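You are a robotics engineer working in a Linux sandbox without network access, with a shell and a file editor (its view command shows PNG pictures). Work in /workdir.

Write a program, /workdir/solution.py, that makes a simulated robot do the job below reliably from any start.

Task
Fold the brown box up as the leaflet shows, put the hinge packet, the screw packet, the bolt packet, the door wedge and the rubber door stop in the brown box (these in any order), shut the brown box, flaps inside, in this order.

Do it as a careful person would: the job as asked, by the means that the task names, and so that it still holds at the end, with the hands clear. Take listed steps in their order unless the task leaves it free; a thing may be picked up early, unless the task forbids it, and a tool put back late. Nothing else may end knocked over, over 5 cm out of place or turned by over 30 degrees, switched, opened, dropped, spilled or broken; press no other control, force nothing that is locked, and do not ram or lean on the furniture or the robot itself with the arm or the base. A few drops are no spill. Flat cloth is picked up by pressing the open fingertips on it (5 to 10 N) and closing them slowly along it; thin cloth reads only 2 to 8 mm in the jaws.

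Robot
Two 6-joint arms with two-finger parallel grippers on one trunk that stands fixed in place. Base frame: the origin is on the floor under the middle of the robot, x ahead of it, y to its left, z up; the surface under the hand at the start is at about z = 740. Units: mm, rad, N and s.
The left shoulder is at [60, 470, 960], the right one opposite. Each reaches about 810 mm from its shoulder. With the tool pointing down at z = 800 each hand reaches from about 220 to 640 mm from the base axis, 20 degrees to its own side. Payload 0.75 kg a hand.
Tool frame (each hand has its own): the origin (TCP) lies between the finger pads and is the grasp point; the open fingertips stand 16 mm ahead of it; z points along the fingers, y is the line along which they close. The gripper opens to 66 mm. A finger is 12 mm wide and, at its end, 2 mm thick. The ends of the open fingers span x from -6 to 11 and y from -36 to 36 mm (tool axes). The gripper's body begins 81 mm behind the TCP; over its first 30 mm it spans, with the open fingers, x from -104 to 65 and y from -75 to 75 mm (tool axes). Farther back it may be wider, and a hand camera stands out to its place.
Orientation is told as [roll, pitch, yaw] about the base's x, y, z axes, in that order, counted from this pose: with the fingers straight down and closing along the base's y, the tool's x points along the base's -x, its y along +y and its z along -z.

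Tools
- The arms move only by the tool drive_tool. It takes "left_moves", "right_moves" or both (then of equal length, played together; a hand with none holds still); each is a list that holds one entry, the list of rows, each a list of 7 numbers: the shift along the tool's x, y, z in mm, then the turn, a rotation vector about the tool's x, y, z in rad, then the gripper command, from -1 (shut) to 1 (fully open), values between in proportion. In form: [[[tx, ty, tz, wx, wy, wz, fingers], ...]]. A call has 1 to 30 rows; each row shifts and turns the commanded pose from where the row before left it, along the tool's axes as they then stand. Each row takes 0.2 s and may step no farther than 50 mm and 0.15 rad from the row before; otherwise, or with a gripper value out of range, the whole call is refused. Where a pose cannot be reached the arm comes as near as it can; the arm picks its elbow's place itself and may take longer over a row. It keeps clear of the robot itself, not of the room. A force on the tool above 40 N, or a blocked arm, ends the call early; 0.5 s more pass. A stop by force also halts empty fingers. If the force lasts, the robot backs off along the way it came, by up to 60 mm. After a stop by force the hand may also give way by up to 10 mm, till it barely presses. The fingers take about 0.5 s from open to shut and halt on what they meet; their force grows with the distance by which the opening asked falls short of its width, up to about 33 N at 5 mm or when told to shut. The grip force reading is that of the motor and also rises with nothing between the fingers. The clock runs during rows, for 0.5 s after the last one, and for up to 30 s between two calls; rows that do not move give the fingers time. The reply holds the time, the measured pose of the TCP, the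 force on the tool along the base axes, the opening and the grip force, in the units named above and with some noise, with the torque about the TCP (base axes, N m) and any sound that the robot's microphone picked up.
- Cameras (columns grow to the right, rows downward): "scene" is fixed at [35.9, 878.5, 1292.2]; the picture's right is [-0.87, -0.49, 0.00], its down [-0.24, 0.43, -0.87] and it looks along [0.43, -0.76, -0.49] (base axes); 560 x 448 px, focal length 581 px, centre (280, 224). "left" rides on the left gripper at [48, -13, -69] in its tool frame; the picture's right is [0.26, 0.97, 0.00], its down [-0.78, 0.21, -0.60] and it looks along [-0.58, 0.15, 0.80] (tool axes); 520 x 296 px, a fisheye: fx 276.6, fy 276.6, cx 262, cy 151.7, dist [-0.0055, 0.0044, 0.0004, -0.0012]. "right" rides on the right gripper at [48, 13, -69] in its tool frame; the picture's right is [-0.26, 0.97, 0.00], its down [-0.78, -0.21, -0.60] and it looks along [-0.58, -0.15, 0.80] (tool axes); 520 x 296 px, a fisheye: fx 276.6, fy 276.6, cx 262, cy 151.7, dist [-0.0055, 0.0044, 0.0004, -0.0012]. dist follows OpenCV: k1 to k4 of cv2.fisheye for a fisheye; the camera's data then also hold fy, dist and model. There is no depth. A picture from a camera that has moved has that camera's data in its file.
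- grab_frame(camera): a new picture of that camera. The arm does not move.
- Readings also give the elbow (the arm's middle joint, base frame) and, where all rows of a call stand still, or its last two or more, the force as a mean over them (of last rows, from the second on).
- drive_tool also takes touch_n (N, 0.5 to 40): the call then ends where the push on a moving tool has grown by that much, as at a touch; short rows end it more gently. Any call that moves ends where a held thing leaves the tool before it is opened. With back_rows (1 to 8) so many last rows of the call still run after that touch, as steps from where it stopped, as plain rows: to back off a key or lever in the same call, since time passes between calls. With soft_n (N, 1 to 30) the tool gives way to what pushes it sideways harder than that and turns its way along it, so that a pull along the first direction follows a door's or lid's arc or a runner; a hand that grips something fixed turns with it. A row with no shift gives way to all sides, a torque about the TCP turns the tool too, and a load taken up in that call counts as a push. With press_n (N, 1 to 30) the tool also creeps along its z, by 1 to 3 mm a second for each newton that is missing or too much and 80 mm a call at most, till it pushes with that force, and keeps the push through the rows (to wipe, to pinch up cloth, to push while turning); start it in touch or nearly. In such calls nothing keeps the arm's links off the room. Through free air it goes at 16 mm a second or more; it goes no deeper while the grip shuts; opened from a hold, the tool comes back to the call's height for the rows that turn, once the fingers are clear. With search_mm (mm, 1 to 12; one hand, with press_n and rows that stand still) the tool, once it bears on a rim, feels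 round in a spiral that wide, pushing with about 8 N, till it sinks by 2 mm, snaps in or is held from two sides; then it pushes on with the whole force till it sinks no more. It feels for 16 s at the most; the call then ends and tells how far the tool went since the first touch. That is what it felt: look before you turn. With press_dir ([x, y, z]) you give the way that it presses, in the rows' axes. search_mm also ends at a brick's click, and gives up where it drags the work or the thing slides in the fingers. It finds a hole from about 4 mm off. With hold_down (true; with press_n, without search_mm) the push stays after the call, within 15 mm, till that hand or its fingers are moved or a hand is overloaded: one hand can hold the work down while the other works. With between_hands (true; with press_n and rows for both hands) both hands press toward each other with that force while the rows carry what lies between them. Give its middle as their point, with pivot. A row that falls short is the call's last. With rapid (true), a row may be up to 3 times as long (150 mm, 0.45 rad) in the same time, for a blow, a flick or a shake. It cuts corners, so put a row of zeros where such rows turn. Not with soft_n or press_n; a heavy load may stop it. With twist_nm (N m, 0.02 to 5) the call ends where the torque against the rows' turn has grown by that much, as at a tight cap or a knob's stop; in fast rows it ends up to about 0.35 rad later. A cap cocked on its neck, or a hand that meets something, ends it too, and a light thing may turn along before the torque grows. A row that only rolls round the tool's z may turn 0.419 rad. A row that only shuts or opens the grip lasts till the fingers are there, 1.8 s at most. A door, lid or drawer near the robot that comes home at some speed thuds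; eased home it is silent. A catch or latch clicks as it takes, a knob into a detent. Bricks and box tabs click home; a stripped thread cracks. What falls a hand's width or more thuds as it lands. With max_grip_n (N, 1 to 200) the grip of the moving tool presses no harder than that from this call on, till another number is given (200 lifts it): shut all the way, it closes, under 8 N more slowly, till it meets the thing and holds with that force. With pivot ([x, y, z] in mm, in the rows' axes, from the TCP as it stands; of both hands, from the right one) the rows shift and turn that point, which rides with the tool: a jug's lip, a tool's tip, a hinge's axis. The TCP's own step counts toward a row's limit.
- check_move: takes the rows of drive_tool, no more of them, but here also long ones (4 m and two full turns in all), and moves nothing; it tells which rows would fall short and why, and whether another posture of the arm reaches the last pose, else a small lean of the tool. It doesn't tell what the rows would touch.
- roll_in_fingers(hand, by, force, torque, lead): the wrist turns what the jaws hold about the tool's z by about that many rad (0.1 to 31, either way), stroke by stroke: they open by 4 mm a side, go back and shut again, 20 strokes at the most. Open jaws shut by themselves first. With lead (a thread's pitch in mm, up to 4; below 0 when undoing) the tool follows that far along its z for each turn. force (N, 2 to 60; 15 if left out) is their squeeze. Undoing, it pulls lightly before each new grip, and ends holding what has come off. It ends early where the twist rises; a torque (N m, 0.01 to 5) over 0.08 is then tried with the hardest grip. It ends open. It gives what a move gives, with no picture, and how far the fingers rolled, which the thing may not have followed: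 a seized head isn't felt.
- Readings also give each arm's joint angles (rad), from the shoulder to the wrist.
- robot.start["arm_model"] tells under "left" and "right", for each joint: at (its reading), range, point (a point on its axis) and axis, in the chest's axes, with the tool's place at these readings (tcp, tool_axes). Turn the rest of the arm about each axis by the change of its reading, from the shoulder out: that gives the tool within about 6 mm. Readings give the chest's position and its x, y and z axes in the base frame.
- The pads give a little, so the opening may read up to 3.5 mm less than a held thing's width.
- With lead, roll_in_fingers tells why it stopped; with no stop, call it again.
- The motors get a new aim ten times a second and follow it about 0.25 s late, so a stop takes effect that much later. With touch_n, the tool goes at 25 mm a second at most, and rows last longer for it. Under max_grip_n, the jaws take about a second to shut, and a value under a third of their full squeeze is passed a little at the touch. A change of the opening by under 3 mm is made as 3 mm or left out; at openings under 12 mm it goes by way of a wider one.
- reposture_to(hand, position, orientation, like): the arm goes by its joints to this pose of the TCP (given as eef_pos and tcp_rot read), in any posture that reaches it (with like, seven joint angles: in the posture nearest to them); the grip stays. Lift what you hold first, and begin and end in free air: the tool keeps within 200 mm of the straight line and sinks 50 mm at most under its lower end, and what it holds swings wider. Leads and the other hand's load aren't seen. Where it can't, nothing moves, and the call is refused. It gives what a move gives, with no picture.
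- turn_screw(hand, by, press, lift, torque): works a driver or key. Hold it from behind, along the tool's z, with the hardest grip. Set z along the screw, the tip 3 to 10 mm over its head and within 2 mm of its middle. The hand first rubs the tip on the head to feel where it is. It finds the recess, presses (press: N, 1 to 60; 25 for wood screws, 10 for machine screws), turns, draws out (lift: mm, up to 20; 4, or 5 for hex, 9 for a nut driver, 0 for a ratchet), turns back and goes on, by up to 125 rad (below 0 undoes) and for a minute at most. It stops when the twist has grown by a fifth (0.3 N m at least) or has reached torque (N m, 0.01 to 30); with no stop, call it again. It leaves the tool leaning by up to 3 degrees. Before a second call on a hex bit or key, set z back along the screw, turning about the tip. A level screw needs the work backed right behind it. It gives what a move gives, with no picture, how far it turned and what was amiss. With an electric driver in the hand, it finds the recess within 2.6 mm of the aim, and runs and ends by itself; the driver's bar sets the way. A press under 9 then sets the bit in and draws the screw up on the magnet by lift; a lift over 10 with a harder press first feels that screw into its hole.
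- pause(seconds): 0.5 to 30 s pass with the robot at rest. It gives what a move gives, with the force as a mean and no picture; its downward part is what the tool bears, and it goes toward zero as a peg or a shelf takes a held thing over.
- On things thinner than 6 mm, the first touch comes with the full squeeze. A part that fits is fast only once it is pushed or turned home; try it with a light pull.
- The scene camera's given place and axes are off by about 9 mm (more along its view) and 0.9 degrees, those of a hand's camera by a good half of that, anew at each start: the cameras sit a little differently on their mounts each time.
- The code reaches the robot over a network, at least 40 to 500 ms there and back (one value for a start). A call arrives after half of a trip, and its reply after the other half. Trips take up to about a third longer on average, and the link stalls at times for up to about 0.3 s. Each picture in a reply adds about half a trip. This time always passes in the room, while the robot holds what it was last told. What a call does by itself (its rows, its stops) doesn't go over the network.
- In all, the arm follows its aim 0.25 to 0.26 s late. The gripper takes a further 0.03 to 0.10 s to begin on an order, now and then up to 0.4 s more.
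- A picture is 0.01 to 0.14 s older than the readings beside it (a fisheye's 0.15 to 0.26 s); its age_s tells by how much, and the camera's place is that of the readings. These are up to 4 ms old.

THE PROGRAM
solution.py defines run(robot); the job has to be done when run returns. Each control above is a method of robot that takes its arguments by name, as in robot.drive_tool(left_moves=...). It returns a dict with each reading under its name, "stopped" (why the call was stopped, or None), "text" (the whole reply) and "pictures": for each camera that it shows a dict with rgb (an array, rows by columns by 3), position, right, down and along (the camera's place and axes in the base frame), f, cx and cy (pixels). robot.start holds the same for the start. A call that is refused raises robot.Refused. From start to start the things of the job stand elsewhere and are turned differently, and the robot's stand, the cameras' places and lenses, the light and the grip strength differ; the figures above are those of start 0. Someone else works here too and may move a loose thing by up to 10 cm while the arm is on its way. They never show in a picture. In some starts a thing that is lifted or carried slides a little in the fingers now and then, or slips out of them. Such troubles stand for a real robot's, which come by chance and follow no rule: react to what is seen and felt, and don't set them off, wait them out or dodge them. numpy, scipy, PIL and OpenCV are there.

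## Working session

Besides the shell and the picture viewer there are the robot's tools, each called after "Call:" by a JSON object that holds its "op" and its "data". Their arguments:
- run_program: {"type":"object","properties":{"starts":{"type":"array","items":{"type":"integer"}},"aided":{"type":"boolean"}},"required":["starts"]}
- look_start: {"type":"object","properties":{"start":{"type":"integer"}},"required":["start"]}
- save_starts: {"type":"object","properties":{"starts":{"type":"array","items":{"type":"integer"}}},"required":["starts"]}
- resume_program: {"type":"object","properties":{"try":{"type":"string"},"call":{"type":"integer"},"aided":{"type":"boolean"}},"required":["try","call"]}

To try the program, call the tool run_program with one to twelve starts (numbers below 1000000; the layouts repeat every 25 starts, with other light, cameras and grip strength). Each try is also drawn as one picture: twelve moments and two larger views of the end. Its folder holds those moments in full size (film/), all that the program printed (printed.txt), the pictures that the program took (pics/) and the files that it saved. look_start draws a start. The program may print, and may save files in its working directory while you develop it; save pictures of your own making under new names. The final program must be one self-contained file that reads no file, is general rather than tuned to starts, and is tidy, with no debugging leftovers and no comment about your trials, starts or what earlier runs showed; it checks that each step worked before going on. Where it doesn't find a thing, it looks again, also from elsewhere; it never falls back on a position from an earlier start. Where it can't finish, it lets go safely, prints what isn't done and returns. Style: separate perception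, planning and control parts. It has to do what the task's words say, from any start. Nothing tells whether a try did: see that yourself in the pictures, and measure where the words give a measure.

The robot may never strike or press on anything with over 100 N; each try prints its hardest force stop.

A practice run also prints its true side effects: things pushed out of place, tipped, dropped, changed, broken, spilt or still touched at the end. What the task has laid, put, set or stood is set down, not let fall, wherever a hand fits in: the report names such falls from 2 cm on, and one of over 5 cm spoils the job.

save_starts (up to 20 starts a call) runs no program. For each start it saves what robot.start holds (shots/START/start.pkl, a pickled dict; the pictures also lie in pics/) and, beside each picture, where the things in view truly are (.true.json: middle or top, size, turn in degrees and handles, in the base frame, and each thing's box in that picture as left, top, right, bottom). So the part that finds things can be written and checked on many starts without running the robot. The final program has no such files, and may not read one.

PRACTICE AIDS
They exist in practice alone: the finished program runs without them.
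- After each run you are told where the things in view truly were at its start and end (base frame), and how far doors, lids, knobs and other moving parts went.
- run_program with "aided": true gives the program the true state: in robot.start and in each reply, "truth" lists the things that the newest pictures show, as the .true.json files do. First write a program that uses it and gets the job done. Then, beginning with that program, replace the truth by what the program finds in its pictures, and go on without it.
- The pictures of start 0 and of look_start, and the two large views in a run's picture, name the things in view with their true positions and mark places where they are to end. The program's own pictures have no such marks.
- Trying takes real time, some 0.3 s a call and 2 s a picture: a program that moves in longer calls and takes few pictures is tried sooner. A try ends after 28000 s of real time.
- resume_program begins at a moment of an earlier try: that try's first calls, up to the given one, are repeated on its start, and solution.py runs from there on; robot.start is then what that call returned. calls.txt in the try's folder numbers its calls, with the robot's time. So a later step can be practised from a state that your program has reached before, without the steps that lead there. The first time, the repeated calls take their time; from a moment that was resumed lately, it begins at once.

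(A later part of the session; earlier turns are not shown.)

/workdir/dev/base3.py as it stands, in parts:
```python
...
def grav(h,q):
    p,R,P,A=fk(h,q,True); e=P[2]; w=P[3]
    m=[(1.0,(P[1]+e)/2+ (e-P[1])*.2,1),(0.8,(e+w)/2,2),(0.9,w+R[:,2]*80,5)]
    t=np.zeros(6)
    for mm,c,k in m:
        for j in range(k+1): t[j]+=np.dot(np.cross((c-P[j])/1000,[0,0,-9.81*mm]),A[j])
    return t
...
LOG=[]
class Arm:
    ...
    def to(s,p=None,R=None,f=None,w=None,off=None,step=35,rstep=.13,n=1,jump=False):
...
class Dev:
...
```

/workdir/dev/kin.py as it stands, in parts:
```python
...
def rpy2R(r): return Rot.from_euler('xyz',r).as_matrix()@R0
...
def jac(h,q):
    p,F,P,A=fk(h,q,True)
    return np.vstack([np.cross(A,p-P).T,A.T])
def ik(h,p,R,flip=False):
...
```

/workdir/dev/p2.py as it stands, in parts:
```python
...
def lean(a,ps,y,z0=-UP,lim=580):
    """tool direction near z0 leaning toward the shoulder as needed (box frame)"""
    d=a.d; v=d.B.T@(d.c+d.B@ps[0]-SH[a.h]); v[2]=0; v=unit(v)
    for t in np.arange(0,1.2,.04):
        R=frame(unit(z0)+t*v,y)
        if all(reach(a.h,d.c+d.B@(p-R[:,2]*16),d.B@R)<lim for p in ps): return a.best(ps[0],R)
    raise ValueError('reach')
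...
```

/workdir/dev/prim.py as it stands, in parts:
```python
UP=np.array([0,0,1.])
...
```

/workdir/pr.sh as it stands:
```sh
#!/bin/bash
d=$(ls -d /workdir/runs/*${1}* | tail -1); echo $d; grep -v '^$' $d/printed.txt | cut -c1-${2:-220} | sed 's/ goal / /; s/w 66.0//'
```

```bash
cd /workdir; ./pr.sh 023 330
```

```text
/workdir/runs/023_start12
      scene {'lid flap': 95.7, 'right lid wing': 95.7, 'right side': 71.2} [([391.0, 87.0, 742.0], 179.0, 0)]
r t 299.7 [  0.  105.    3.5] at [  1.6 107.4   7.7] F [ 6.3  9.7 20.5] w 65.5 0.1
r t 301.4 [  0.  105.    3.5] at [  1.5 107.3   7.7] F [ 1.3  4.1 23.3] w 65.5 0.0
[0, 0, -3] [ 2.7  4.5 22.5]
r t 303.1 [  0.  105.    3.5] at [  1.5 107.4   7.7] F [ 5.1  8.5 26.2] w 65.5 0.2
[0, 0, -6] [ 4.7  8.  26. ]
r t 304.8 [  0.  105.    3.5] at [  1.3 107.3   7.7] F [ 9.  13.1 31. ] w 65.5 0.0
[0, 0, -9] [ 9.3 13.1 31.2]
r t 306.5 [  0.  105.    3.5] at [  1.2 107.4   7.7] F [ 5.9 12.7 32.1] w 65.5 0.1
[3, 0, -9] [ 5.9 12.5 31.4]
r t 308.4 [  0.  105.    3.5] at [  1.3 107.4   7.8] F [ 7.   7.  33.1] w 65.5 0.0
[0, 3, -9] [ 6.4  6.9 31.7]
r t 310.3 [  0.  105.    3.5] at [  1.  107.3   7.6] F [12.3 11.5 32.6] w 65.1 0.1
[-3, 0, -9] [11.7 12.  31.9]
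r t 312.2 [  0.  105.    3.5] at [  0.1 105.6   7.7] F [ 5.7 12.3 30.6] w 65.1 0.1
[0, -3, -9] [ 4.3 11.2 31.3]
r t 314.1 [  0.  105.    3.5] at [  0.3 105.5   7.8] F [ 3.8  7.1 26.4] w 65.1 0.2
[0, 0, -6] [ 4.2  7.  26.4]
r t 316.0 [  0.  105.    3.5] at [  0.2 105.3   7.9] F [ 1.8  2.7 17.8] w 65.1 0.0
[0, 0, 0] [ 4.1  6.4 18.6]
r t 318.7 [  0.  105.    3.5] at [  1.8 104.9   7.7] F [ 5.1  7.9 17.3] w 65.5 0.0
r t 321.4 [  0.  105.    3.5] at [  1.9 104.7   7.8] F [ 3.8  4.8 13. ] w 65.5 0.0 ('right_still pressing with', '12')
t: 321.4
left_eef_pos: [331.5, 331.0, 920.0]
left_tcp_rot: [0.031, 0.014, -1.601]
left_contact_force: [-0.9, -0.2, 0.3]
left_mean force: [-0.41, 0.32, 0.23]
left_moment: [-0.01, -0.03, 0.0]
left_width: 65.8
left_finger_force: 0.0
left_joint angles: [0.49, -0.073, 0.0, 2.145, -0.031, 1.049, -1.094]
left_elbow: [93.0, 452.0, 1264.1]
right_eef_pos: [387.1, -22.8, 756.9]
right_tcp_rot: [-0.038, -0.258, 1.635]
right_contact_force: [-3.9, -4.7, 13.0]
right_mean force: [-3.62, -5.22, 13.92]
right_still pressing with: 12
right_moment: [-0.12, -0.16, -0.14]
right_width: 65.5
right_finger_force: 0.0
right_joint angles: [0.887, 0.833, 0.0, 1.332, 0.209, 0.77, -0.88]
right_elbow: [226.1, -266.9, 1118.1]
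right joints allow a turn about the tool's z of: [3.84, -2.094]
chest position: [-0.2, -0.2, 960.0]
chest axes: [[1.0, 0.0, 0.0002], [0.0, 1.0, 0.0001], [-0.0002, -0.0001, 1.0]]
l t 324.2 [ 139.5 -109.6   24.5] at [ 142.  -113.3   21.3] F [-0.6  0.7  1.9] w 0.0 8.3 ('right_still pressing with', '12')
l t 326.3 [  99.  -110.3   35.8] at [ 102.8 -115.5   31.9] F [ 4.1 -5.5  1.1] w 0.0 8.5 ('right_still pressing with', '12')
      scene {'right front ear': 13.5, 'right side': 90.4} [([396.0, 95.0, 741.0], 179.0, 0)]
l t 328.2 [ 87.5 -85.2  42.2] at [ 92.9 -89.9  35.5] F [ 4.2 -5.8  1.9] w 0.0 8.5 ('right_still pressing with', '12')
      scene {'right front ear': 2.2, 'right side': 107.6, 'right lid wing': 95.7} [([396.0, 95.0, 742.0], 179.0, 0)]
l t 330.0 [ 99.  -60.4  42.5] at [103.7 -64.2  36.5] F [ 4.4 -4.6  2.9] w 0.0 8.5 ('right_still pressing with', '12')
      scene {'right side': 96.8, 'right lid wing': 95.7} [([396.0, 93.0, 741.0], 180.0, 0)]
l t 332.0 [114.2 -46.8  36.2] at [117.2 -50.   31.7] F [ 3.4 -5.9  3.7] w 0.0 8.4 ('right_still pressing with', '12')
      scene {'right side': 83.3, 'right lid wing': 95.7, 'left lid wing': 97.5} [([396.0, 93.0, 741.0], 180.0, 0)]
l t 335.0 [ 87.9 -91.3 111.2] at [ 87.9 -92.8 102.9] F [ 0.6  1.  -3.6] w 0.0 8.9 ('right_still pressing with', '12')
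      scene {'right side': 72.6, 'right lid wing': 95.7, 'left lid wing': 97.5} [([398.0, 95.0, 741.0], 179.0, 0)]
l t 338.4 [-143.4 -109.6   20.7] at [-148.8 -114.6   20.7] F [-5.6  1.9  7.3] w 0.0 8.4 ('right_still pressing with', '12')
l t 340.5 [-104.4 -110.3   36.3] at [-110.7 -121.    35.4] F [-8.8  1.2  4.8] w 0.0 8.9 ('right_still pressing with', '12')
      scene {'left front ear': 6.1, 'left side': 77.5, 'right lid wing': 95.7} [([388.0, 99.0, 741.0], -178.0, 0)]
l t 342.5 [-93.7 -85.2  43.9] at [ -97.1 -100.    38.4] F [ 6.4 -9.3  4.7] w 0.0 8.6 ('right_still pressing with', '12')
      scene {'left side': 96.8, 'right lid wing': 95.7} [([388.0, 99.0, 741.0], -178.0, 0)]
l t 344.2 [-105.1  -60.4   43. ] at [-120.8  -95.6   36.6] F [  7.4 -17.1   7.3] w 0.0 8.9 ('right_still pressing with', '12')
      scene {'left side': 75.9, 'right lid wing': 95.7, 'left lid wing': 97.5} [([392.0, 96.0, 741.0], -180.0, 0)]
l t 346.2 [-119.6  -46.8   35.1] at [-142.6  -91.9   28. ] F [  5.9 -17.3   6.4] w 0.0 8.6 ('right_still pressing with', '12')
      scene {'left side': 52.9, 'right lid wing': 95.7, 'left lid wing': 97.5} [([395.0, 94.0, 741.0], 179.0, 0)]
l t 349.3 [-93.9 -91.3 112.9] at [-92.7 -96.2  99.3] F [ 0.1  0.  -2.5] w 0.0 8.9 ('right_still pressing with', '12')
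      scene {'left side': 65.1, 'right lid wing': 95.7, 'left lid wing': 97.5} [([391.0, 97.0, 741.0], -179.0, 0)]
r t 351.9 [  0.  105.  112.5] at [  4.8 106.2  98.4] F [-0.7  0.2 -3.9]  0.0
      scene {'left side': 65.0, 'right lid wing': 95.7} [([389.0, 95.0, 742.0], -179.0, 0)]
r t 354.4 [ -0. 200. 130.] at [ -0.1 203.4 117.3] F [-5.5 -5.5 -2.1]  0.1
l t 357.1 [   0.  -105.     3.5] at [  -0.1 -107.8    3.7] F [ 4.4 -3.5 14.9] w 64.6 0.0
l t 359.8 [   0.  -105.     3.5] at [  -0.1 -107.7    3.7] F [ 2.8 -2.7 13.1] w 64.9 0.0 ('left_still pressing with', '12')
r t 362.5 [138.5 109.6  25.3] at [142.  115.2  17.5] F [ 0.4 -0.7  1.4] w 0.0 6.0 ('left_still pressing with', '12')
r t 364.6 [ 97.8 110.3  35.6] at [103.6 116.9  25.8] F [5.4 8.  0.9] w 0.0 5.8 ('left_still pressing with', '12')
      scene {'right back ear': 24.5, 'right lid wing': 95.7, 'right side': 93.3} [([390.0, 94.0, 742.0], -180.0, 0)]
r t 366.6 [86.2 85.2 41.7] at [88.6 92.2 30.7] F [ 4.2 10.5  1.5] w 0.0 6.3 ('left_still pressing with', '12')
      scene {'right back ear': 79.9, 'right side': 88.6, 'right lid wing': 95.7} [([391.0, 95.0, 742.0], -180.0, 0)]
r t 368.3 [97.6 60.4 42.3] at [97.3 67.6 31.6] F [ 4.7 10.4  2.6] w 0.0 5.9 ('left_still pressing with', '12')
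      scene {'right back ear': 147.1, 'right side': 73.0, 'right lid wing': 95.7} [([391.0, 95.0, 742.0], -180.0, 0)]
r t 370.3 [113.   46.8  36.4] at [109.7  53.8  24.2] F [ 2.9 11.5  2.2] w 0.0 6.0 ('left_still pressing with', '12')
      scene {'right back ear': 172.0, 'right side': 60.7, 'right lid wing': 95.7} [([391.0, 95.0, 741.0], -180.0, 0)]
r t 373.3 [ 86.6  91.3 110.8] at [87.1 93.2 95. ] F [-0.3 -0.6 -3.1] w 0.0 6.0 ('left_still pressing with', '12')
      scene {'right back ear': 92.0, 'right side': 58.3, 'right lid wing': 95.7} [([391.0, 95.0, 742.0], -180.0, 0)]
r t 376.7 [-143.4  109.6   20.7] at [-151.   116.5   20.6] F [0.  2.5 7. ] w 0.0 5.1 ('left_still pressing with', '12')
r t 378.8 [-104.4  110.3   36.3] at [-116.5  123.    31. ] F [-8.8 -4.2  2.3] w 0.0 5.9 ('left_still pressing with', '12')
      scene {'left back ear': 3.2, 'left lid wing': 97.4, 'left side': 71.0} [([382.0, 97.0, 741.0], 176.0, 0)]
r t 380.8 [-93.7  85.2  43.9] at [-116.3  113.1   35.4] F [ 4.4 15.1  7.1] w 0.0 5.4 ('left_still pressing with', '12')
      scene {'left back ear': 8.8, 'left lid wing': 97.4, 'left side': 68.0} [([382.0, 97.0, 741.0], 176.0, 0)]
r t 382.6 [-105.1   60.4   43. ] at [-123.4   82.6   36.3] F [ 4.  12.8  6.6] w 0.0 5.7 ('left_still pressing with', '12')
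      scene {'left side': 68.4, 'left lid wing': 97.4} [([382.0, 97.0, 741.0], 176.0, 0)]
r t 384.6 [-119.6   46.8   35.1] at [-142.5   75.    23.7] F [ 5.6 15.4  5.9] w 0.0 6.2 ('left_still pressing with', '12')
      scene {'left side': 44.5, 'left lid wing': 97.4} [([382.0, 97.0, 741.0], 176.0, 0)]
r t 387.6 [-93.9  91.3 112.9] at [-90.6  98.4  93.7] F [-0.5  0.6 -2.7] w 0.0 6.0 ('left_still pressing with', '12')
      scene {'left side': 65.1, 'left lid wing': 97.4} [([382.0, 97.0, 742.0], 176.0, 0)]
l t 390.2 [   0.  -105.   112.5] at [   0.3 -107.6  104.8] F [ 0.5  0.6 -3.7] w 65.5 0.1
l t 392.9 [   0. -200.  130.] at [   4.3 -204.7  124. ] F [-4.5  2.5 -2.2] w 65.5 0.1
r t 392.9 [ -0. 200. 130.] at [  0.4 203.5 119. ] F [-4.4 -5.7 -2.1] w 65.5 0.1
      scene {'lid flap': 95.6, 'left lid wing': 97.4, 'right lid wing': 95.6} [([382.0, 98.0, 742.0], 176.0, 0)]
      left {'lid flap': 95.6, 'left lid wing': 97.4, 'right lid wing': 95.6} [([382.0, 98.0, 742.0], 176.0, 0)]
      right {'lid flap': 95.6, 'left lid wing': 97.4, 'right lid wing': 95.6} [([382.0, 98.0, 742.0], 176.0, 0)]
```

```bash
cd /workdir; cat > dev/e14.py <<'E'
def run(robot):
    d=Dev(robot,(0,0),0); rng=np.random.default_rng(1)
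    T={t['name']:t for t in robot.start['truth']}; c=np.array(T['brown box']['centre'][:2]) if 'brown box' in T else np.array([410,60]); yaw=T['brown box']['yaw'] if 'brown box' in T else 180
    sgn=1 if abs(yaw)>90 else -1
    def R(a,p,t,ang): 
        return lean(a,[np.array(p,float)],[np.cos(ang),np.sin(ang),0],[t[0],t[1],-1])
    for k in range(14):
        for a,s in ((d.L,1),(d.R,-1)):
            p=[rng.uniform(300,480),s*rng.uniform(130,330),rng.uniform(90,220)]; a.to(p,R(a,p,rng.uniform(-.3,.3,2),rng.uniform(0,3.14))).to(n=3)
        d.run()
    for a,s,b in ((d.L,1,d.R),(d.R,-1,d.L)):
        b.to([330,-s*330,200]); d.run()
        for x,y in ((-70,30),(60,50)):
            p=np.array([c[0]+x,c[1]+s*y-(80 if sgn>0 else -80)*(s<0),10.]); Rr=R(a,p,[0,0],0 if x<0 else 1.57)
            a.to(p+UP*80,Rr).to(p+UP*12).to(n=3).run()
            for i in range(14):
                p=p-UP*2; a.to(p).to(n=3).run()
                if d.o[a.h+'_mean force'][2]>24: break
            for f in ([4,0,0],[0,4,0],[-4,0,0],[0,-4,0],[0,0,0]): a.to(f=f).to(n=3).run()
            a.to(p+UP*110).to(n=3).run()
    a=d.L; d.R.to([330,-330,200]); d.run()
    for p in ([350,200,880],[420,150,860],[330,260,900]):
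        d.o=robot.reposture_to(hand='left',position=p,orientation=[0,0,1.2]); a.cmd=(np.array(p,float),rpy2R([0,0,1.2])); LOG.append(('left',a.cmd,{k:v for k,v in d.o.items() if k.startswith('left')},{'rep':1},None))
        a.rows=[[0]*6+[1]]*4; a.run()
        for r in ([20,0,0],[-20,0,0],[0,0,20],[0,0,-20]):
            a.rows=[[*r,0,0,0,1]]+[[0]*6+[1]]*3; a.cmd=(a.cmd[0]+a.cmd[1]@r,a.cmd[1]); a.run()
    print('\n'*2000)
E
cat dev/kin.py dev/base3.py dev/prim.py dev/p2.py dev/e14.py > solution.py
```

```text
(no output)
```

Call:
{"op": "run_program", "data": {"starts": [12,0], "aided": true}}

```text
start 12: the program ran to its end; ended at 217 s after 115 calls; force stops 0; side effects: none; picture: runs/024_start12/film.png
truly, at the start (base frame, mm): brown box middle [431.0, 67.0, 741.0], turned -178.0 degrees; hinge packet middle [657.0, 339.0, 749.0], turned -101.0 degrees; brown box inside top [431.0, 65.0, 743.0], turned -178.0 degrees; screw packet middle [329.0, 320.0, 750.0], turned 136.0 degrees; bolt packet middle [414.0, 432.0, 749.0], turned 146.0 degrees; door wedge middle [525.0, -393.0, 750.0], turned -71.0 degrees; rubber door stop middle [370.0, -334.0, 750.0], turned -156.0 degrees; brown box right back ear middle [305.0, -43.0, 741.0], turned to 0.0 degrees (shut 90.0, open 0.0); brown box right lid wing middle [319.0, -147.0, 741.0], turned to 0.0 degrees (shut 90.0, open 0.0); brown box back wall middle [436.0, -38.0, 741.0], turned to -0.0 degrees (shut 90.0, open 0.0); brown box wall top middle [426.0, 200.0, 741.0], turned to -0.0 degrees (shut 90.0, open 0.0); brown box front wall middle [427.0, 173.0, 741.0], turned to -0.0 degrees (shut 90.0, open 0.0); brown box inner wall middle [425.0, 227.0, 741.0], turned to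 -0.0 degrees (shut 90.0, open 0.0); brown box lid middle [439.0, -139.0, 741.0], turned to 0.0 degrees (shut 90.0, open 0.0); brown box right front ear middle [297.0, 169.0, 741.0], turned to -0.0 degrees (shut 90.0, open 0.0); brown box right side middle [301.0, 62.0, 741.0], turned to 0.0 degrees (shut 90.0, open 0.0)
truly, at the end (base frame, mm): brown box middle [453.0, 75.0, 742.0], turned -178.0 degrees; hinge packet middle [657.0, 339.0, 749.0], turned -101.0 degrees; brown box inside top [453.0, 73.0, 743.0], turned -178.0 degrees; screw packet middle [329.0, 320.0, 750.0], turned 136.0 degrees; bolt packet middle [414.0, 432.0, 749.0], turned 146.0 degrees; door wedge middle [525.0, -393.0, 750.0], turned -71.0 degrees; rubber door stop middle [370.0, -334.0, 750.0], turned -156.0 degrees; brown box right front ear middle [320.0, 178.0, 742.0], turned to 0.1 degrees (shut 90.0, open 0.0); brown box inner wall middle [448.0, 234.0, 742.0], turned to 0.0 degrees (shut 90.0, open 0.0); brown box wall top middle [449.0, 208.0, 742.0], turned to 0.1 degrees (shut 90.0, open 0.0); brown box front wall middle [450.0, 180.0, 742.0], turned to 0.0 degrees (shut 90.0, open 0.0); brown box right side middle [323.0, 70.0, 742.0], turned to 0.0 degrees (shut 90.0, open 0.0); brown box lid flap middle [463.0, -228.0, 742.0], turned to 0.2 degrees (shut 90.0, open 0.0); brown box right lid wing middle [340.0, -139.0, 742.0], turned to 0.4 degrees (shut 90.0, open 0.0); brown box left front ear middle [580.0, 186.0, 742.0], turned to 0.1 degrees (shut 90.0, open 0.0); brown box lid middle [460.0, -132.0, 741.0], turned to 0.0 degrees (shut 90.0, open 0.0)
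truly, parts that move: brown box right back ear turns from 90 (shut) to 0 (open) degrees: 0 at the start, -0.1 to 0.1 on the way, 0 at the end; brown box right lid wing turns from 90 (shut) to 0 (open) degrees: 0 at the start, 0 to 0.4 on the way, 0.4 at the end; brown box back wall turns from 90 (shut) to 0 (open) degrees: -0 at the start, -0.3 to 0.1 on the way, -0 at the end; brown box wall top turns from 90 (shut) to 0 (open) degrees: -0 at the start, -0 to 0.1 on the way, 0.1 at the end; brown box front wall turns from 90 (shut) to 0 (open) degrees: -0 at the start, -0 to 0.1 on the way, 0 at the end; brown box inner wall turns from 90 (shut) to 0 (open) degrees: -0 at the start, -0 to -0 on the way, 0 at the end; brown box lid turns from 90 (shut) to 0 (open) degrees: 0 at the start, 0 to 0.1 on the way, 0 at the end; brown box right front ear turns from 90 (shut) to 0 (open) degrees: -0 at the start, -0 to 0.1 on the way, 0.1 at the end
   1.3] w 66.0 0.2
l t 207.9 [330. 330. 200.] at [410.7 159.2  84.1] F [-0.4 -0.3 -3.6] w 66.0 0.2
l t 210.9 [330. 330. 200.] at [324.5 261.6 135.3] F [ 4.4 -3.5 -0.9] w 66.0 0.1
l t 212.4 [330. 330. 200.] at [316.7 248.1 137.1] F [-2.2  3.  -0.2] w 66.0 0.0
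l t 213.9 [330. 330. 200.] at [324.  262.1 135.9] F [ 3.5 -3.9 -0.3] w 66.0 0.1
l t 215.4 [330. 330. 200.] at [323.  263.4 121.4] F [ 0.4 -0.5  3. ] w 66.0 0.1
l t 216.9 [330. 330. 200.] at [319.8 265.7 133.2] F [-0.2 -1.1 -3.2] w 66.0 0.0

start 0: the program ran to its end; ended at 245 s after 112 calls; force stops 0; side effects: none; picture: runs/024_start0/film.png
truly, at the start (base frame, mm): brown box middle [407.0, 149.0, 741.0], turned -158.0 degrees; hinge packet middle [522.0, 496.0, 749.0], turned -24.0 degrees; brown box inside top [408.0, 147.0, 743.0], turned -158.0 degrees; screw packet middle [566.0, 350.0, 750.0], turned 66.0 degrees; bolt packet middle [383.0, 396.0, 749.0], turned 146.0 degrees; door wedge middle [301.0, -199.0, 750.0], turned 104.0 degrees; rubber door stop middle [459.0, -302.0, 750.0], turned -62.0 degrees; brown box right back ear middle [325.0, 3.0, 741.0], turned to 0.0 degrees (shut 90.0, open 0.0); brown box right lid wing middle [373.0, -90.0, 741.0], turned to 0.0 degrees (shut 90.0, open 0.0); brown box lid middle [484.0, -43.0, 741.0], turned to 0.0 degrees (shut 90.0, open 0.0); brown box back wall middle [446.0, 50.0, 741.0], turned to -0.0 degrees (shut 90.0, open 0.0); brown box right side middle [286.0, 100.0, 741.0], turned to 0.0 degrees (shut 90.0, open 0.0); brown box wall top middle [358.0, 272.0, 741.0], turned to -0.0 degrees (shut 90.0, open 0.0); brown box front wall middle [368.0, 247.0, 741.0], turned to -0.0 degrees (shut 90.0, open 0.0); brown box inner wall middle [348.0, 297.0, 741.0], turned to -0.0 degrees (shut 90.0, open 0.0); brown box lid flap middle [519.0, -132.0, 741.0], turned to 0.0 degrees (shut 90.0, open 0.0)
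truly, at the end (base frame, mm): brown box middle [427.0, 157.0, 742.0], turned -160.0 degrees; hinge packet middle [522.0, 496.0, 749.0], turned -24.0 degrees; brown box inside top [428.0, 155.0, 743.0], turned -160.0 degrees; screw packet middle [566.0, 350.0, 750.0], turned 66.0 degrees; bolt packet middle [383.0, 396.0, 749.0], turned 146.0 degrees; door wedge middle [301.0, -199.0, 750.0], turned 104.0 degrees; rubber door stop middle [459.0, -302.0, 750.0], turned -62.0 degrees; brown box wall top middle [381.0, 282.0, 742.0], turned to -0.0 degrees (shut 90.0, open 0.0); brown box inner wall middle [372.0, 307.0, 742.0], turned to -0.0 degrees (shut 90.0, open 0.0); brown box front wall middle [391.0, 256.0, 742.0], turned to 0.1 degrees (shut 90.0, open 0.0); brown box right front ear middle [268.0, 213.0, 742.0], turned to 0.0 degrees (shut 90.0, open 0.0); brown box right side middle [305.0, 112.0, 742.0], turned to 0.1 degrees (shut 90.0, open 0.0); brown box left front ear middle [513.0, 303.0, 742.0], turned to 0.1 degrees (shut 90.0, open 0.0); brown box left side middle [550.0, 202.0, 742.0], turned to 0.1 degrees (shut 90.0, open 0.0); brown box back wall middle [464.0, 58.0, 742.0], turned to -0.0 degrees (shut 90.0, open 0.0); brown box right back ear middle [341.0, 13.0, 742.0], turned to 1.2 degrees (shut 90.0, open 0.0)
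truly, parts that move: brown box right back ear turns from 90 (shut) to 0 (open) degrees: 0 at the start, 0 to 1.4 on the way, 1.2 at the end; brown box right lid wing turns from 90 (shut) to 0 (open) degrees: 0 at the start, 0 to 0.2 on the way, 0.2 at the end; brown box lid turns from 90 (shut) to 0 (open) degrees: 0 at the start, -0.1 to 0.1 on the way, 0 at the end; brown box back wall turns from 90 (shut) to 0 (open) degrees: -0 at the start, -0.1 to 0.1 on the way, -0 at the end; brown box right side turns from 90 (shut) to 0 (open) degrees: 0 at the start, -0.1 to 0.1 on the way, 0.1 at the end; brown box wall top turns from 90 (shut) to 0 (open) degrees: -0 at the start, -0 to -0 on the way, -0 at the end; brown box front wall turns from 90 (shut) to 0 (open) degrees: -0 at the start, -0 to 0.3 on the way, 0.1 at the end; brown box inner wall turns from 90 (shut) to 0 (open) degrees: -0 at the start, -0 to -0 on the way, -0 at the end
6  2.1] w 66.0 0.0
l t 233.6 [330. 330. 200.] at [411.2 159.4  82.5] F [ 0.4 -0.5 -3.3] w 66.0 0.2
l t 237.4 [330. 330. 200.] at [324.4 261.6 134.9] F [ 4.  -3.8 -0.3] w 66.0 0.0
l t 239.2 [330. 330. 200.] at [315.9 247.4 136.8] F [-4.2  3.3 -1.5] w 66.0 0.0
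l t 241.1 [330. 330. 200.] at [324.7 261.2 135.4] F [ 4.6 -4.8 -0.2] w 66.0 0.2
l t 242.9 [330. 330. 200.] at [326.3 260.5 121.1] F [ 0.7 -0.8  2.3] w 66.0 0.0
l t 244.7 [330. 330. 200.] at [320.7 264.5 131.5] F [-0.4 -0.6 -4.1] w 66.0 0.1
```

```bash
cd /workdir/dev; cat > a7.py <<'E'
from kin import *
import pickle
np.set_printoptions(precision=2,suppress=True,linewidth=200)
exec(open('base3.py').read().split('CAL=')[0].split('rad=np.radians')[1])
np.set_printoptions(precision=2,suppress=True,linewidth=200)
for st in (12,0):
  L=pickle.load(open(f'../runs/024_start{st}/log.pkl','rb'))
  for h in ('left','right'):
    D=[];T=[];G=[];Rp=[];Q=[];rep=0
    for hh,cmd,o,kw,stp in L:
        if hh!=h: continue
        if 'rep' in kw: rep=1
        p,R=np.array(o[h+'_eef_pos']),rpy2R(o[h+'_tcp_rot']); q=ik(h,p,R); qc=ik(h,*cmd)
        W=np.r_[np.array(o.get(h+'_mean force',o[h+'_contact_force']))/1000,o[h+'_moment']]
        D.append(qc-q);T.append(-jac(h,q).T@W);G.append(grav(h,q));Rp.append(rep);Q.append(q)
    D,T,G,Rp,Q=map(np.array,(D,T,G,Rp,Q)); m=Rp==0
    print(st,h,m.sum())
    for j in range(6):
        A=np.c_[T[m,j],np.ones(m.sum()),G[m,j]]; x=np.linalg.lstsq(A,D[m,j]*1000,rcond=None)[0]; r=D[m,j]*1000-A@x
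        A2=np.c_[D[m,j],np.ones(m.sum()),G[m,j]]; x2=np.linalg.lstsq(A2,T[m,j],rcond=None)[0]
        print('  j',j,'KP',round(1000/x[0],1),round(x2[0],1),'bias',x[1:],'rms',r.std().round(2),'free |tau|',np.abs(T[:14,j]).max().round(2),'tau max',np.abs(T[m,j]).max().round(2),'G',G[m,j].min().round(1),G[m,j].max().round(1))
        if h=='left' and st==12: print('       rep resid',(D[~m,j]*1000-np.c_[T[~m,j],np.ones((~m).sum()),G[~m,j]]@x).round(0))
E
python3 a7.py
```

```text
12 left 55
  j 0 KP 78.6 70.6 bias [0.02 0.  ] rms 2.56 free |tau| 0.48 tau max 2.06 G 0.0 0.0
       rep resid [ 5.  6.  5. -5. -4. -6. -1.  0. -1. -1.  1. -0. -4. -1.  5. -3. -6. -4.]
  j 1 KP 261.7 216.2 bias [-5.56  0.4 ] rms 6.15 free |tau| 1.01 tau max 11.14 G 3.5 10.2
       rep resid [ -2.  -3.  -1. -23.  -4. -17.  -3.  -4.  -4. -27. -10. -21. -20. -18.   1. -15.   6.  -7.]
  j 2 KP 312.1 88.6 bias [-2.9   2.57] rms 9.01 free |tau| 2.45 tau max 5.14 G 3.0 3.8
       rep resid [-16. -14. -15.  -5.  -4. -10. -17. -15. -15. -18.  -9. -27. -10. -12. -17. -14. -23. -24.]
  j 3 KP 66.2 33.2 bias [-1.21 17.55] rms 4.0 free |tau| 0.19 tau max 1.09 G -0.1 0.2
       rep resid [-2. -2. -3. -0. -0. -2.  1.  0. -4. -1. -0. -2. -0.  2. -5.  3.  2.  1.]
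  j 4 KP 127.7 78.9 bias [ -4.11 -29.64] rms 7.83 free |tau| 1.7 tau max 3.63 G -0.2 0.2
       rep resid [ 13.  13.  14. -15.  -6.  -4.  17.  16.  18.  -6.   1.   8.  -6.  -6.  12.  -7.   5.   3.]
  j 5 KP 23.1 9.7 bias [ 2.13 -0.  ] rms 4.15 free |tau| 0.1 tau max 0.19 G -0.0 0.0
       rep resid [ 5.  4.  8. -3. -3. -2.  4.  1.  3.  1. -1.  2.  2.  1.  5. -1. -5. -1.]
12 right 56
  j 0 KP 77.8 70.0 bias [-2.51  0.  ] rms 2.74 free |tau| 0.86 tau max 2.11 G 0.0 0.0
  j 1 KP 308.2 191.0 bias [ 1.84 -0.19] rms 8.97 free |tau| 1.03 tau max 13.1 G 3.8 10.7
  j 2 KP 181.1 83.4 bias [-70.95  22.96] rms 12.52 free |tau| 2.56 tau max 8.13 G 3.3 3.8
  j 3 KP 65.1 24.0 bias [-4.71  3.77] rms 5.18 free |tau| 0.28 tau max 0.96 G -0.1 0.2
  j 4 KP 129.6 79.6 bias [ -2.32 -83.73] rms 9.96 free |tau| 1.79 tau max 3.92 G -0.2 0.2
  j 5 KP 46.3 6.6 bias [0.59 0.  ] rms 4.78 free |tau| 0.1 tau max 0.26 G -0.0 0.0
0 left 50
  j 0 KP 74.3 66.2 bias [-0.11  0.  ] rms 2.35 free |tau| 0.49 tau max 1.76 G 0.0 0.0
  j 1 KP 223.8 190.5 bias [-2.89 -0.27] rms 6.37 free |tau| 1.09 tau max 10.45 G 3.5 9.5
  j 2 KP 264.1 166.0 bias [ 7.9  -0.67] rms 4.08 free |tau| 2.67 tau max 5.22 G 2.5 3.8
  j 3 KP 72.2 15.1 bias [ 1.09 15.78] rms 5.95 free |tau| 0.23 tau max 0.79 G -0.1 0.2
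  j 4 KP 131.4 93.7 bias [ -7.19 -24.58] rms 5.8 free |tau| 1.84 tau max 2.99 G -0.2 0.2
  j 5 KP 41.8 9.0 bias [ 0.23 -0.  ] rms 4.78 free |tau| 0.11 tau max 0.27 G -0.0 0.0
0 right 58
  j 0 KP 74.7 69.8 bias [0.14 0.  ] rms 2.32 free |tau| 0.74 tau max 2.19 G 0.0 0.0
  j 1 KP 299.5 210.6 bias [ 3.61 -0.62] rms 7.84 free |tau| 0.73 tau max 13.34 G 3.2 10.9
  j 2 KP 172.6 96.9 bias [-103.67   30.81] rms 11.15 free |tau| 2.45 tau max 7.79 G 3.3 4.0
  j 3 KP 74.0 21.4 bias [-2.17 26.67] rms 6.05 free |tau| 0.21 tau max 1.0 G -0.1 0.2
  j 4 KP 125.3 63.3 bias [ -7.1  -11.35] rms 11.63 free |tau| 1.78 tau max 3.68 G -0.2 0.2
  j 5 KP 71.1 8.4 bias [1.05 0.  ] rms 4.06 free |tau| 0.1 tau max 0.29 G -0.0 0.0
```

```bash
cd /workdir/dev; cat > a8.py <<'E'
from kin import *
import pickle
np.set_printoptions(precision=2,suppress=True,linewidth=220)
L=pickle.load(open(f'../runs/024_start12/log.pkl','rb'))
for h in ('right','left'):
    for i,(hh,cmd,o,kw,stp) in enumerate([l for l in L if l[0]==h]):
        if h=='left' and i<54: continue
        p,R=np.array(o[h+'_eef_pos']),rpy2R(o[h+'_tcp_rot']); q=ik(h,p,R); qc=ik(h,*cmd)
        W=np.r_[np.array(o.get(h+'_mean force',o[h+'_contact_force']))/1000,o[h+'_moment']]
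        f=lambda v,n=0:' '.join(f'{x:6.{n}f}' for x in v)
        print(h[0],i,f(cmd[0]-p,1),'|',f((qc-q)*1000),'|',f(-jac(h,q).T@W,2),'|',f(W[:3]*1000,1))
E
python3 a8.py
```

```text
r 0    4.4   -0.8    0.5 |     -2     10    -20    -10      7      4 |  -0.36  -0.53  -2.27   0.17  -1.53  -0.06 |   -7.4   -3.7   -0.4
r 1   -0.5   -0.4    4.1 |      5     -8     -3     -9      8     -7 |   0.25  -0.01   2.02  -0.04   1.37  -0.07 |    5.5    4.9   -0.2
r 2   -1.7    0.0   -5.5 |      7     13     -0    -10      5     13 |   0.28   1.03   0.93   0.19   0.16   0.04 |    1.2    0.2    2.4
r 3    4.1   -0.1   -0.2 |     -2     11    -17     -9      7      5 |   0.16  -0.59  -2.34   0.07  -1.45  -0.03 |   -5.6   -4.9   -1.3
r 4    0.6   -0.2    2.5 |      0     -6      1     -4     -2      6 |   0.27  -0.04   1.67   0.16   1.02   0.03 |    4.3    4.0    0.1
r 5    1.7   -5.5    2.0 |    -10     -9      7     -8      3     -3 |  -0.50  -0.12   1.62   0.07   1.14   0.03 |    3.6    4.5   -0.4
r 6    4.4   -0.5    1.7 |      0      9    -21    -11      8     17 |  -0.30  -0.44  -2.18   0.15  -1.28   0.08 |   -6.8   -2.1   -0.7
r 7    1.1    1.3   -1.7 |      3     12    -16     -6      7      2 |   0.03  -0.85  -2.56  -0.06  -1.79  -0.05 |   -8.0   -6.5   -0.6
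r 8    0.8   -4.7    7.2 |     -4    -18      4    -14      3     12 |  -0.15   0.20   2.33  -0.03   1.67   0.09 |    7.7    4.2    0.3
r 9   -1.0   -1.3   -2.6 |      1      3      4     -6      1     -1 |  -0.00   0.18  -0.72   0.06  -0.68  -0.04 |   -2.3   -1.9    1.0
r 10    1.6   -1.2   -0.0 |     -3     -1      2     -4     -3     -6 |   0.21   0.00   2.07   0.02   1.50  -0.10 |    4.9    5.1   -1.5
r 11    3.7   -2.4   -2.9 |     -4     10     -6    -12     -3      2 |   0.06  -0.45  -2.21  -0.28  -1.39  -0.09 |   -5.9   -3.8    0.6
r 12    1.1    1.5   -0.7 |      6      9    -10    -13      6     11 |   0.86  -0.37  -2.21  -0.06  -1.49   0.06 |   -5.4   -5.7    0.4
r 13    1.8   -4.3    2.7 |     -5     -7      1    -13      3      4 |  -0.23  -0.06   1.71  -0.09   1.34  -0.07 |    4.9    3.6   -1.1
r 14   -2.2   -5.5    1.9 |     -4    -13      9    -12      9      2 |  -0.00  -0.00   1.80  -0.13   1.27  -0.12 |    5.1    3.0   -0.4
r 15   -1.0    0.8   -1.6 |      2      8    -11      3     10     -0 |   0.22   0.75   0.19   0.16  -0.21   0.10 |    0.2   -0.7    1.9
r 16   -0.7    1.6   -2.4 |      2      8     -6      2     -2      2 |   0.32   0.28  -2.04   0.15  -1.72   0.04 |   -4.3   -7.3    3.9
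r 17   -1.4    0.7   -4.3 |      2      9     -2      3     -4     -1 |  -0.02   1.05  -1.89   0.06  -1.86   0.03 |   -5.5   -7.8    5.6
r 18   -1.8   -0.1   -6.5 |      1     11      2      5    -10     -4 |   0.24   1.97  -1.54   0.15  -2.00  -0.02 |   -5.3   -8.2    7.6
r 19   -2.8   -1.2   -8.2 |      2     13      6      3    -11     -1 |   0.27   2.29  -1.53   0.14  -2.07  -0.03 |   -5.8   -8.9    8.4
r 20   -3.1   -1.5  -10.1 |      2     15      8      3    -16     -1 |   0.13   3.06  -1.04   0.11  -2.12   0.02 |   -5.4   -8.0    9.9
r 21   -3.2   -1.7  -12.1 |      2     18     10      3    -21     -1 |   0.08   4.28  -0.45   0.04  -2.16  -0.01 |   -5.5   -7.9   12.3
r 22   -3.3   -1.8  -14.2 |      1     24      7      5    -21     -3 |   0.38   5.27  -0.58   0.14  -2.67   0.02 |   -6.3  -10.1   15.2
r 23   -3.6   -2.2  -16.1 |      2     26     10      5    -26     -3 |   0.30   5.97  -0.35   0.00  -2.80   0.03 |   -6.6  -10.3   16.8
r 24   -3.7   -2.3  -18.0 |      1     29     11      5    -30     -3 |   0.14   7.47   0.41  -0.03  -2.92   0.07 |   -6.5   -9.7   19.9
r 25   -4.2   -2.8  -19.8 |      2     32     12      3    -32     -3 |   0.51   8.25   0.17  -0.10  -3.47   0.15 |   -7.1  -12.1   22.4
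r 26   -4.3   -2.9  -21.7 |      2     35     13      3    -36     -3 |   0.45   8.70   0.23  -0.11  -3.61   0.19 |   -7.5  -12.5   23.6
r 27   -4.5   -3.4  -23.6 |      2     38     15      3    -41     -2 |   0.45   9.29   0.23  -0.09  -3.92   0.26 |   -7.9  -13.3   25.3
r 28    7.0  -10.7  -21.1 |    -18     34     13    -14    -37      8 |  -1.17   8.83   0.44  -0.69  -3.56   0.12 |   -9.7  -10.1   23.7
r 29  -12.4    1.7  -20.3 |     19     30     18      6    -36      6 |   1.51   8.80   1.01   0.31  -3.12   0.17 |   -4.2  -11.2   22.7
r 30  -21.6   -6.1  -27.2 |     25     37     29      8     -7      7 |   2.11  10.29   4.81   0.55  -0.48   0.08 |    3.3   -2.4   20.4
r 31   -3.9  -21.0  -28.3 |    -13     39     32    -13     -2      6 |  -0.63   9.86   5.10  -0.52   0.04  -0.10 |   -0.2    2.0   18.6
r 32   -8.2   -9.9  -24.4 |      4     33     28     -5    -20      4 |   0.53   9.26   2.88  -0.09  -1.52   0.04 |   -2.6   -5.6   20.5
r 33    1.0    1.3   12.4 |     -1    -29     11      2     -8     -3 |  -0.05  -1.48  -0.57  -0.06   0.23   0.02 |    0.4    0.7   -3.1
r 34    0.3   -5.2   -5.8 |     -4      5     11     -7     -3      6 |   0.07   1.52   0.99   0.00   0.21   0.05 |    1.2    0.8    2.3
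r 35    0.2   -5.0   -6.0 |     -4      6      8     -6     -2      3 |  -0.11   1.43   0.90   0.00   0.18   0.09 |    0.8    0.8    2.2
r 36   -0.3   -5.2   -7.5 |     -4      6     14     -7     -7      3 |  -0.14   1.35  -0.83  -0.06  -1.56   0.05 |   -5.7   -5.2    5.0
r 37   -0.5   -5.2   -9.5 |     -4      9     15     -6    -11      1 |  -0.06   2.01  -1.02   0.07  -2.08   0.04 |   -7.7   -7.2    7.1
r 38   -0.9   -5.4  -11.3 |     -4      8     24     -5    -21     -1 |   0.00   2.66  -1.43   0.03  -2.89  -0.02 |  -10.4   -9.7    9.6
r 39   -1.4   -5.7  -13.5 |     -4     12     22     -5    -21     -0 |  -0.19   4.47   0.27   0.06  -2.12  -0.04 |   -7.3   -6.2   11.4
r 40   -1.5   -5.7  -15.4 |     -4     15     22     -5    -24     -0 |   0.01   5.03   0.38   0.10  -2.33  -0.06 |   -7.6   -6.9   12.8
r 41   -1.6   -5.7  -17.3 |     -4     18     23     -5    -28     -0 |  -0.04   5.31   0.16   0.10  -2.71  -0.07 |   -9.0   -8.1   13.9
r 42   -1.7   -5.9  -19.1 |     -4     21     23     -3    -30     -3 |  -0.07   5.97   0.13   0.14  -3.11  -0.06 |  -10.3   -9.3   15.7
r 43   -2.8   -6.7  -21.0 |     -5     21     30     -2    -33     -6 |   0.00   7.16   0.63   0.21  -3.21  -0.08 |  -10.7   -9.7   17.9
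r 44   -3.7   -7.6  -22.8 |     -4     19     40     -3    -40     -5 |  -0.14   7.70   1.20   0.20  -2.93  -0.09 |   -9.8   -8.5   18.4
r 45   -4.1   -7.9  -24.6 |     -4     22     41     -2    -42     -5 |   0.03   8.71   1.32   0.24  -3.34  -0.12 |  -11.1  -10.1   20.8
r 46   -4.2   -7.7  -26.5 |     -4     25     40     -2    -46     -4 |   0.03   9.51   1.73   0.27  -3.37  -0.14 |  -10.9   -9.8   22.2
r 47   -4.4   -7.8  -28.2 |     -4     30     38     -3    -45     -4 |  -0.01   9.93   1.73   0.34  -3.61  -0.08 |  -11.6  -10.4   23.4
r 48   -4.5   -7.8  -30.0 |     -4     33     36     -1    -47     -7 |  -0.20  10.46   2.16   0.25  -3.47  -0.12 |  -11.0   -9.4   24.0
r 49    4.9  -18.3  -26.6 |    -24     26     40    -13    -43     -4 |  -1.12   9.72   2.30  -0.11  -2.86  -0.25 |  -10.7   -6.7   21.6
r 50  -17.3    2.5  -26.8 |     20     24     42     10    -34     -4 |   1.84  11.20   5.07   0.96  -0.71  -0.10 |    0.8   -3.0   20.4
r 51  -23.8   -5.3  -34.9 |     18     31     54     10    -10     -1 |   1.84  10.58   4.64   0.92  -0.53   0.07 |   -0.7   -4.8   19.1
r 52   -3.2  -26.9  -34.6 |    -26     31     54    -11    -12      0 |  -1.84  13.10   8.13  -0.22   1.75  -0.03 |    4.4    8.4   19.5
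r 53  -10.0  -12.4  -30.8 |     -3     26     52     -1    -26      0 |   0.19  10.33   3.98   0.44  -1.17  -0.02 |   -4.5   -4.5   19.8
r 54    4.1   -1.1   16.3 |     -4    -40     24     -6    -17      2 |  -0.32  -1.76  -0.74  -0.16   0.21   0.00 |    0.2    0.9   -3.3
r 55    1.5   -4.0    1.7 |     -9      3     -9     -8     17     -7 |  -0.04  -0.03   1.25   0.01   0.89  -0.04 |    3.6    2.1   -0.4
l 54   -1.2    1.8    1.0 |      1     -5      2     -8      7      7 |  -0.04   0.16   1.74   0.01   1.13   0.03 |    4.6   -2.4    0.2
l 55    3.3   -6.0    6.0 |      6     -4    -17     -1     -1     11 |   0.08   0.05  -1.80   0.14  -1.30   0.07 |   -4.1    4.3    1.7
l 56    3.0   -5.4    6.7 |      5     -7    -15     -1      0     10 |  -0.01  -0.28  -1.84   0.13  -1.14   0.10 |   -3.8    3.8    0.6
l 57    2.6   -5.0    6.0 |      6     -5    -15     -3      2     13 |   0.04  -0.33  -1.89   0.11  -1.02   0.06 |   -3.9    4.3    0.1
l 58    3.2    0.5    8.6 |     -5    -26      6     -2    -10     -3 |  -0.02   0.03   1.73  -0.05   1.08  -0.06 |    4.0   -4.1   -1.0
l 59    1.9    1.0    0.3 |     -5     -3      4     -1     -9     -1 |  -0.05   0.92   0.83   0.01   0.10   0.01 |    0.6   -0.7    2.3
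l 60    6.0   -2.5   11.7 |     -4    -25     -8     -3     -6     -0 |   0.10  -1.36  -0.81   0.04   0.13   0.00 |    0.2    0.2   -3.7
l 61    5.8   -2.4    7.9 |     -3     -6    -18     -3      3      1 |  -0.18  -0.35  -2.08  -0.15  -1.34  -0.11 |   -5.7    4.3    0.7
l 62    5.5   -2.2    8.0 |     -3     -8    -16     -3      2      1 |  -0.27  -0.43  -2.11  -0.13  -1.33  -0.05 |   -5.7    4.2    0.5
l 63    4.5   -3.3    8.4 |     -0     -8    -17     -4      3      7 |   0.05  -0.51  -2.26   0.10  -1.43   0.06 |   -5.3    5.5    0.5
l 64    4.2   -2.6   15.8 |     -0    -30     -6     -3      2     -0 |   0.05   0.01   1.95  -0.07   1.37  -0.07 |    5.5   -5.0   -1.5
l 65    1.8   -0.5    4.2 |     -1     -8     -1     -2     -2     -1 |  -0.13   0.96   0.68  -0.05   0.09  -0.04 |    0.2   -0.7    1.9
l 66    7.4   -5.3   19.5 |     -1    -28    -22     -4      7      2 |  -0.01  -1.27  -0.44  -0.04   0.28  -0.05 |    0.5   -0.6   -3.1
l 67    2.4    0.5    7.7 |     -4    -23      1     -2     -2     -0 |   0.02   0.09   1.72  -0.06   1.01  -0.09 |    4.1   -3.5   -0.6
l 68    2.7    0.2    7.8 |     -4    -22     -1     -2     -1      0 |  -0.26  -0.09   1.64  -0.19   1.02  -0.07 |    3.8   -4.2   -1.1
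l 69    3.5   -4.8    6.0 |      6     -5    -17     -4      3     11 |   0.07  -0.55  -1.68   0.15  -0.75   0.09 |   -2.9    3.1   -1.1
l 70    3.2   -0.3    7.2 |     -5    -19     -3     -1     -2     -3 |  -0.15   0.02   1.73  -0.18   1.07  -0.09 |    4.0   -4.0   -0.9
l 71    4.7   -1.7    1.7 |     -5      6    -15     -0      2     -5 |   0.08   0.79   0.75  -0.04   0.07  -0.05 |    0.6   -0.3    2.3
l 72    7.3   -3.9   10.0 |     -4    -14    -21     -1      1     -2 |   0.00  -0.98  -0.67  -0.08   0.14  -0.07 |   -0.1   -0.2   -3.3
```

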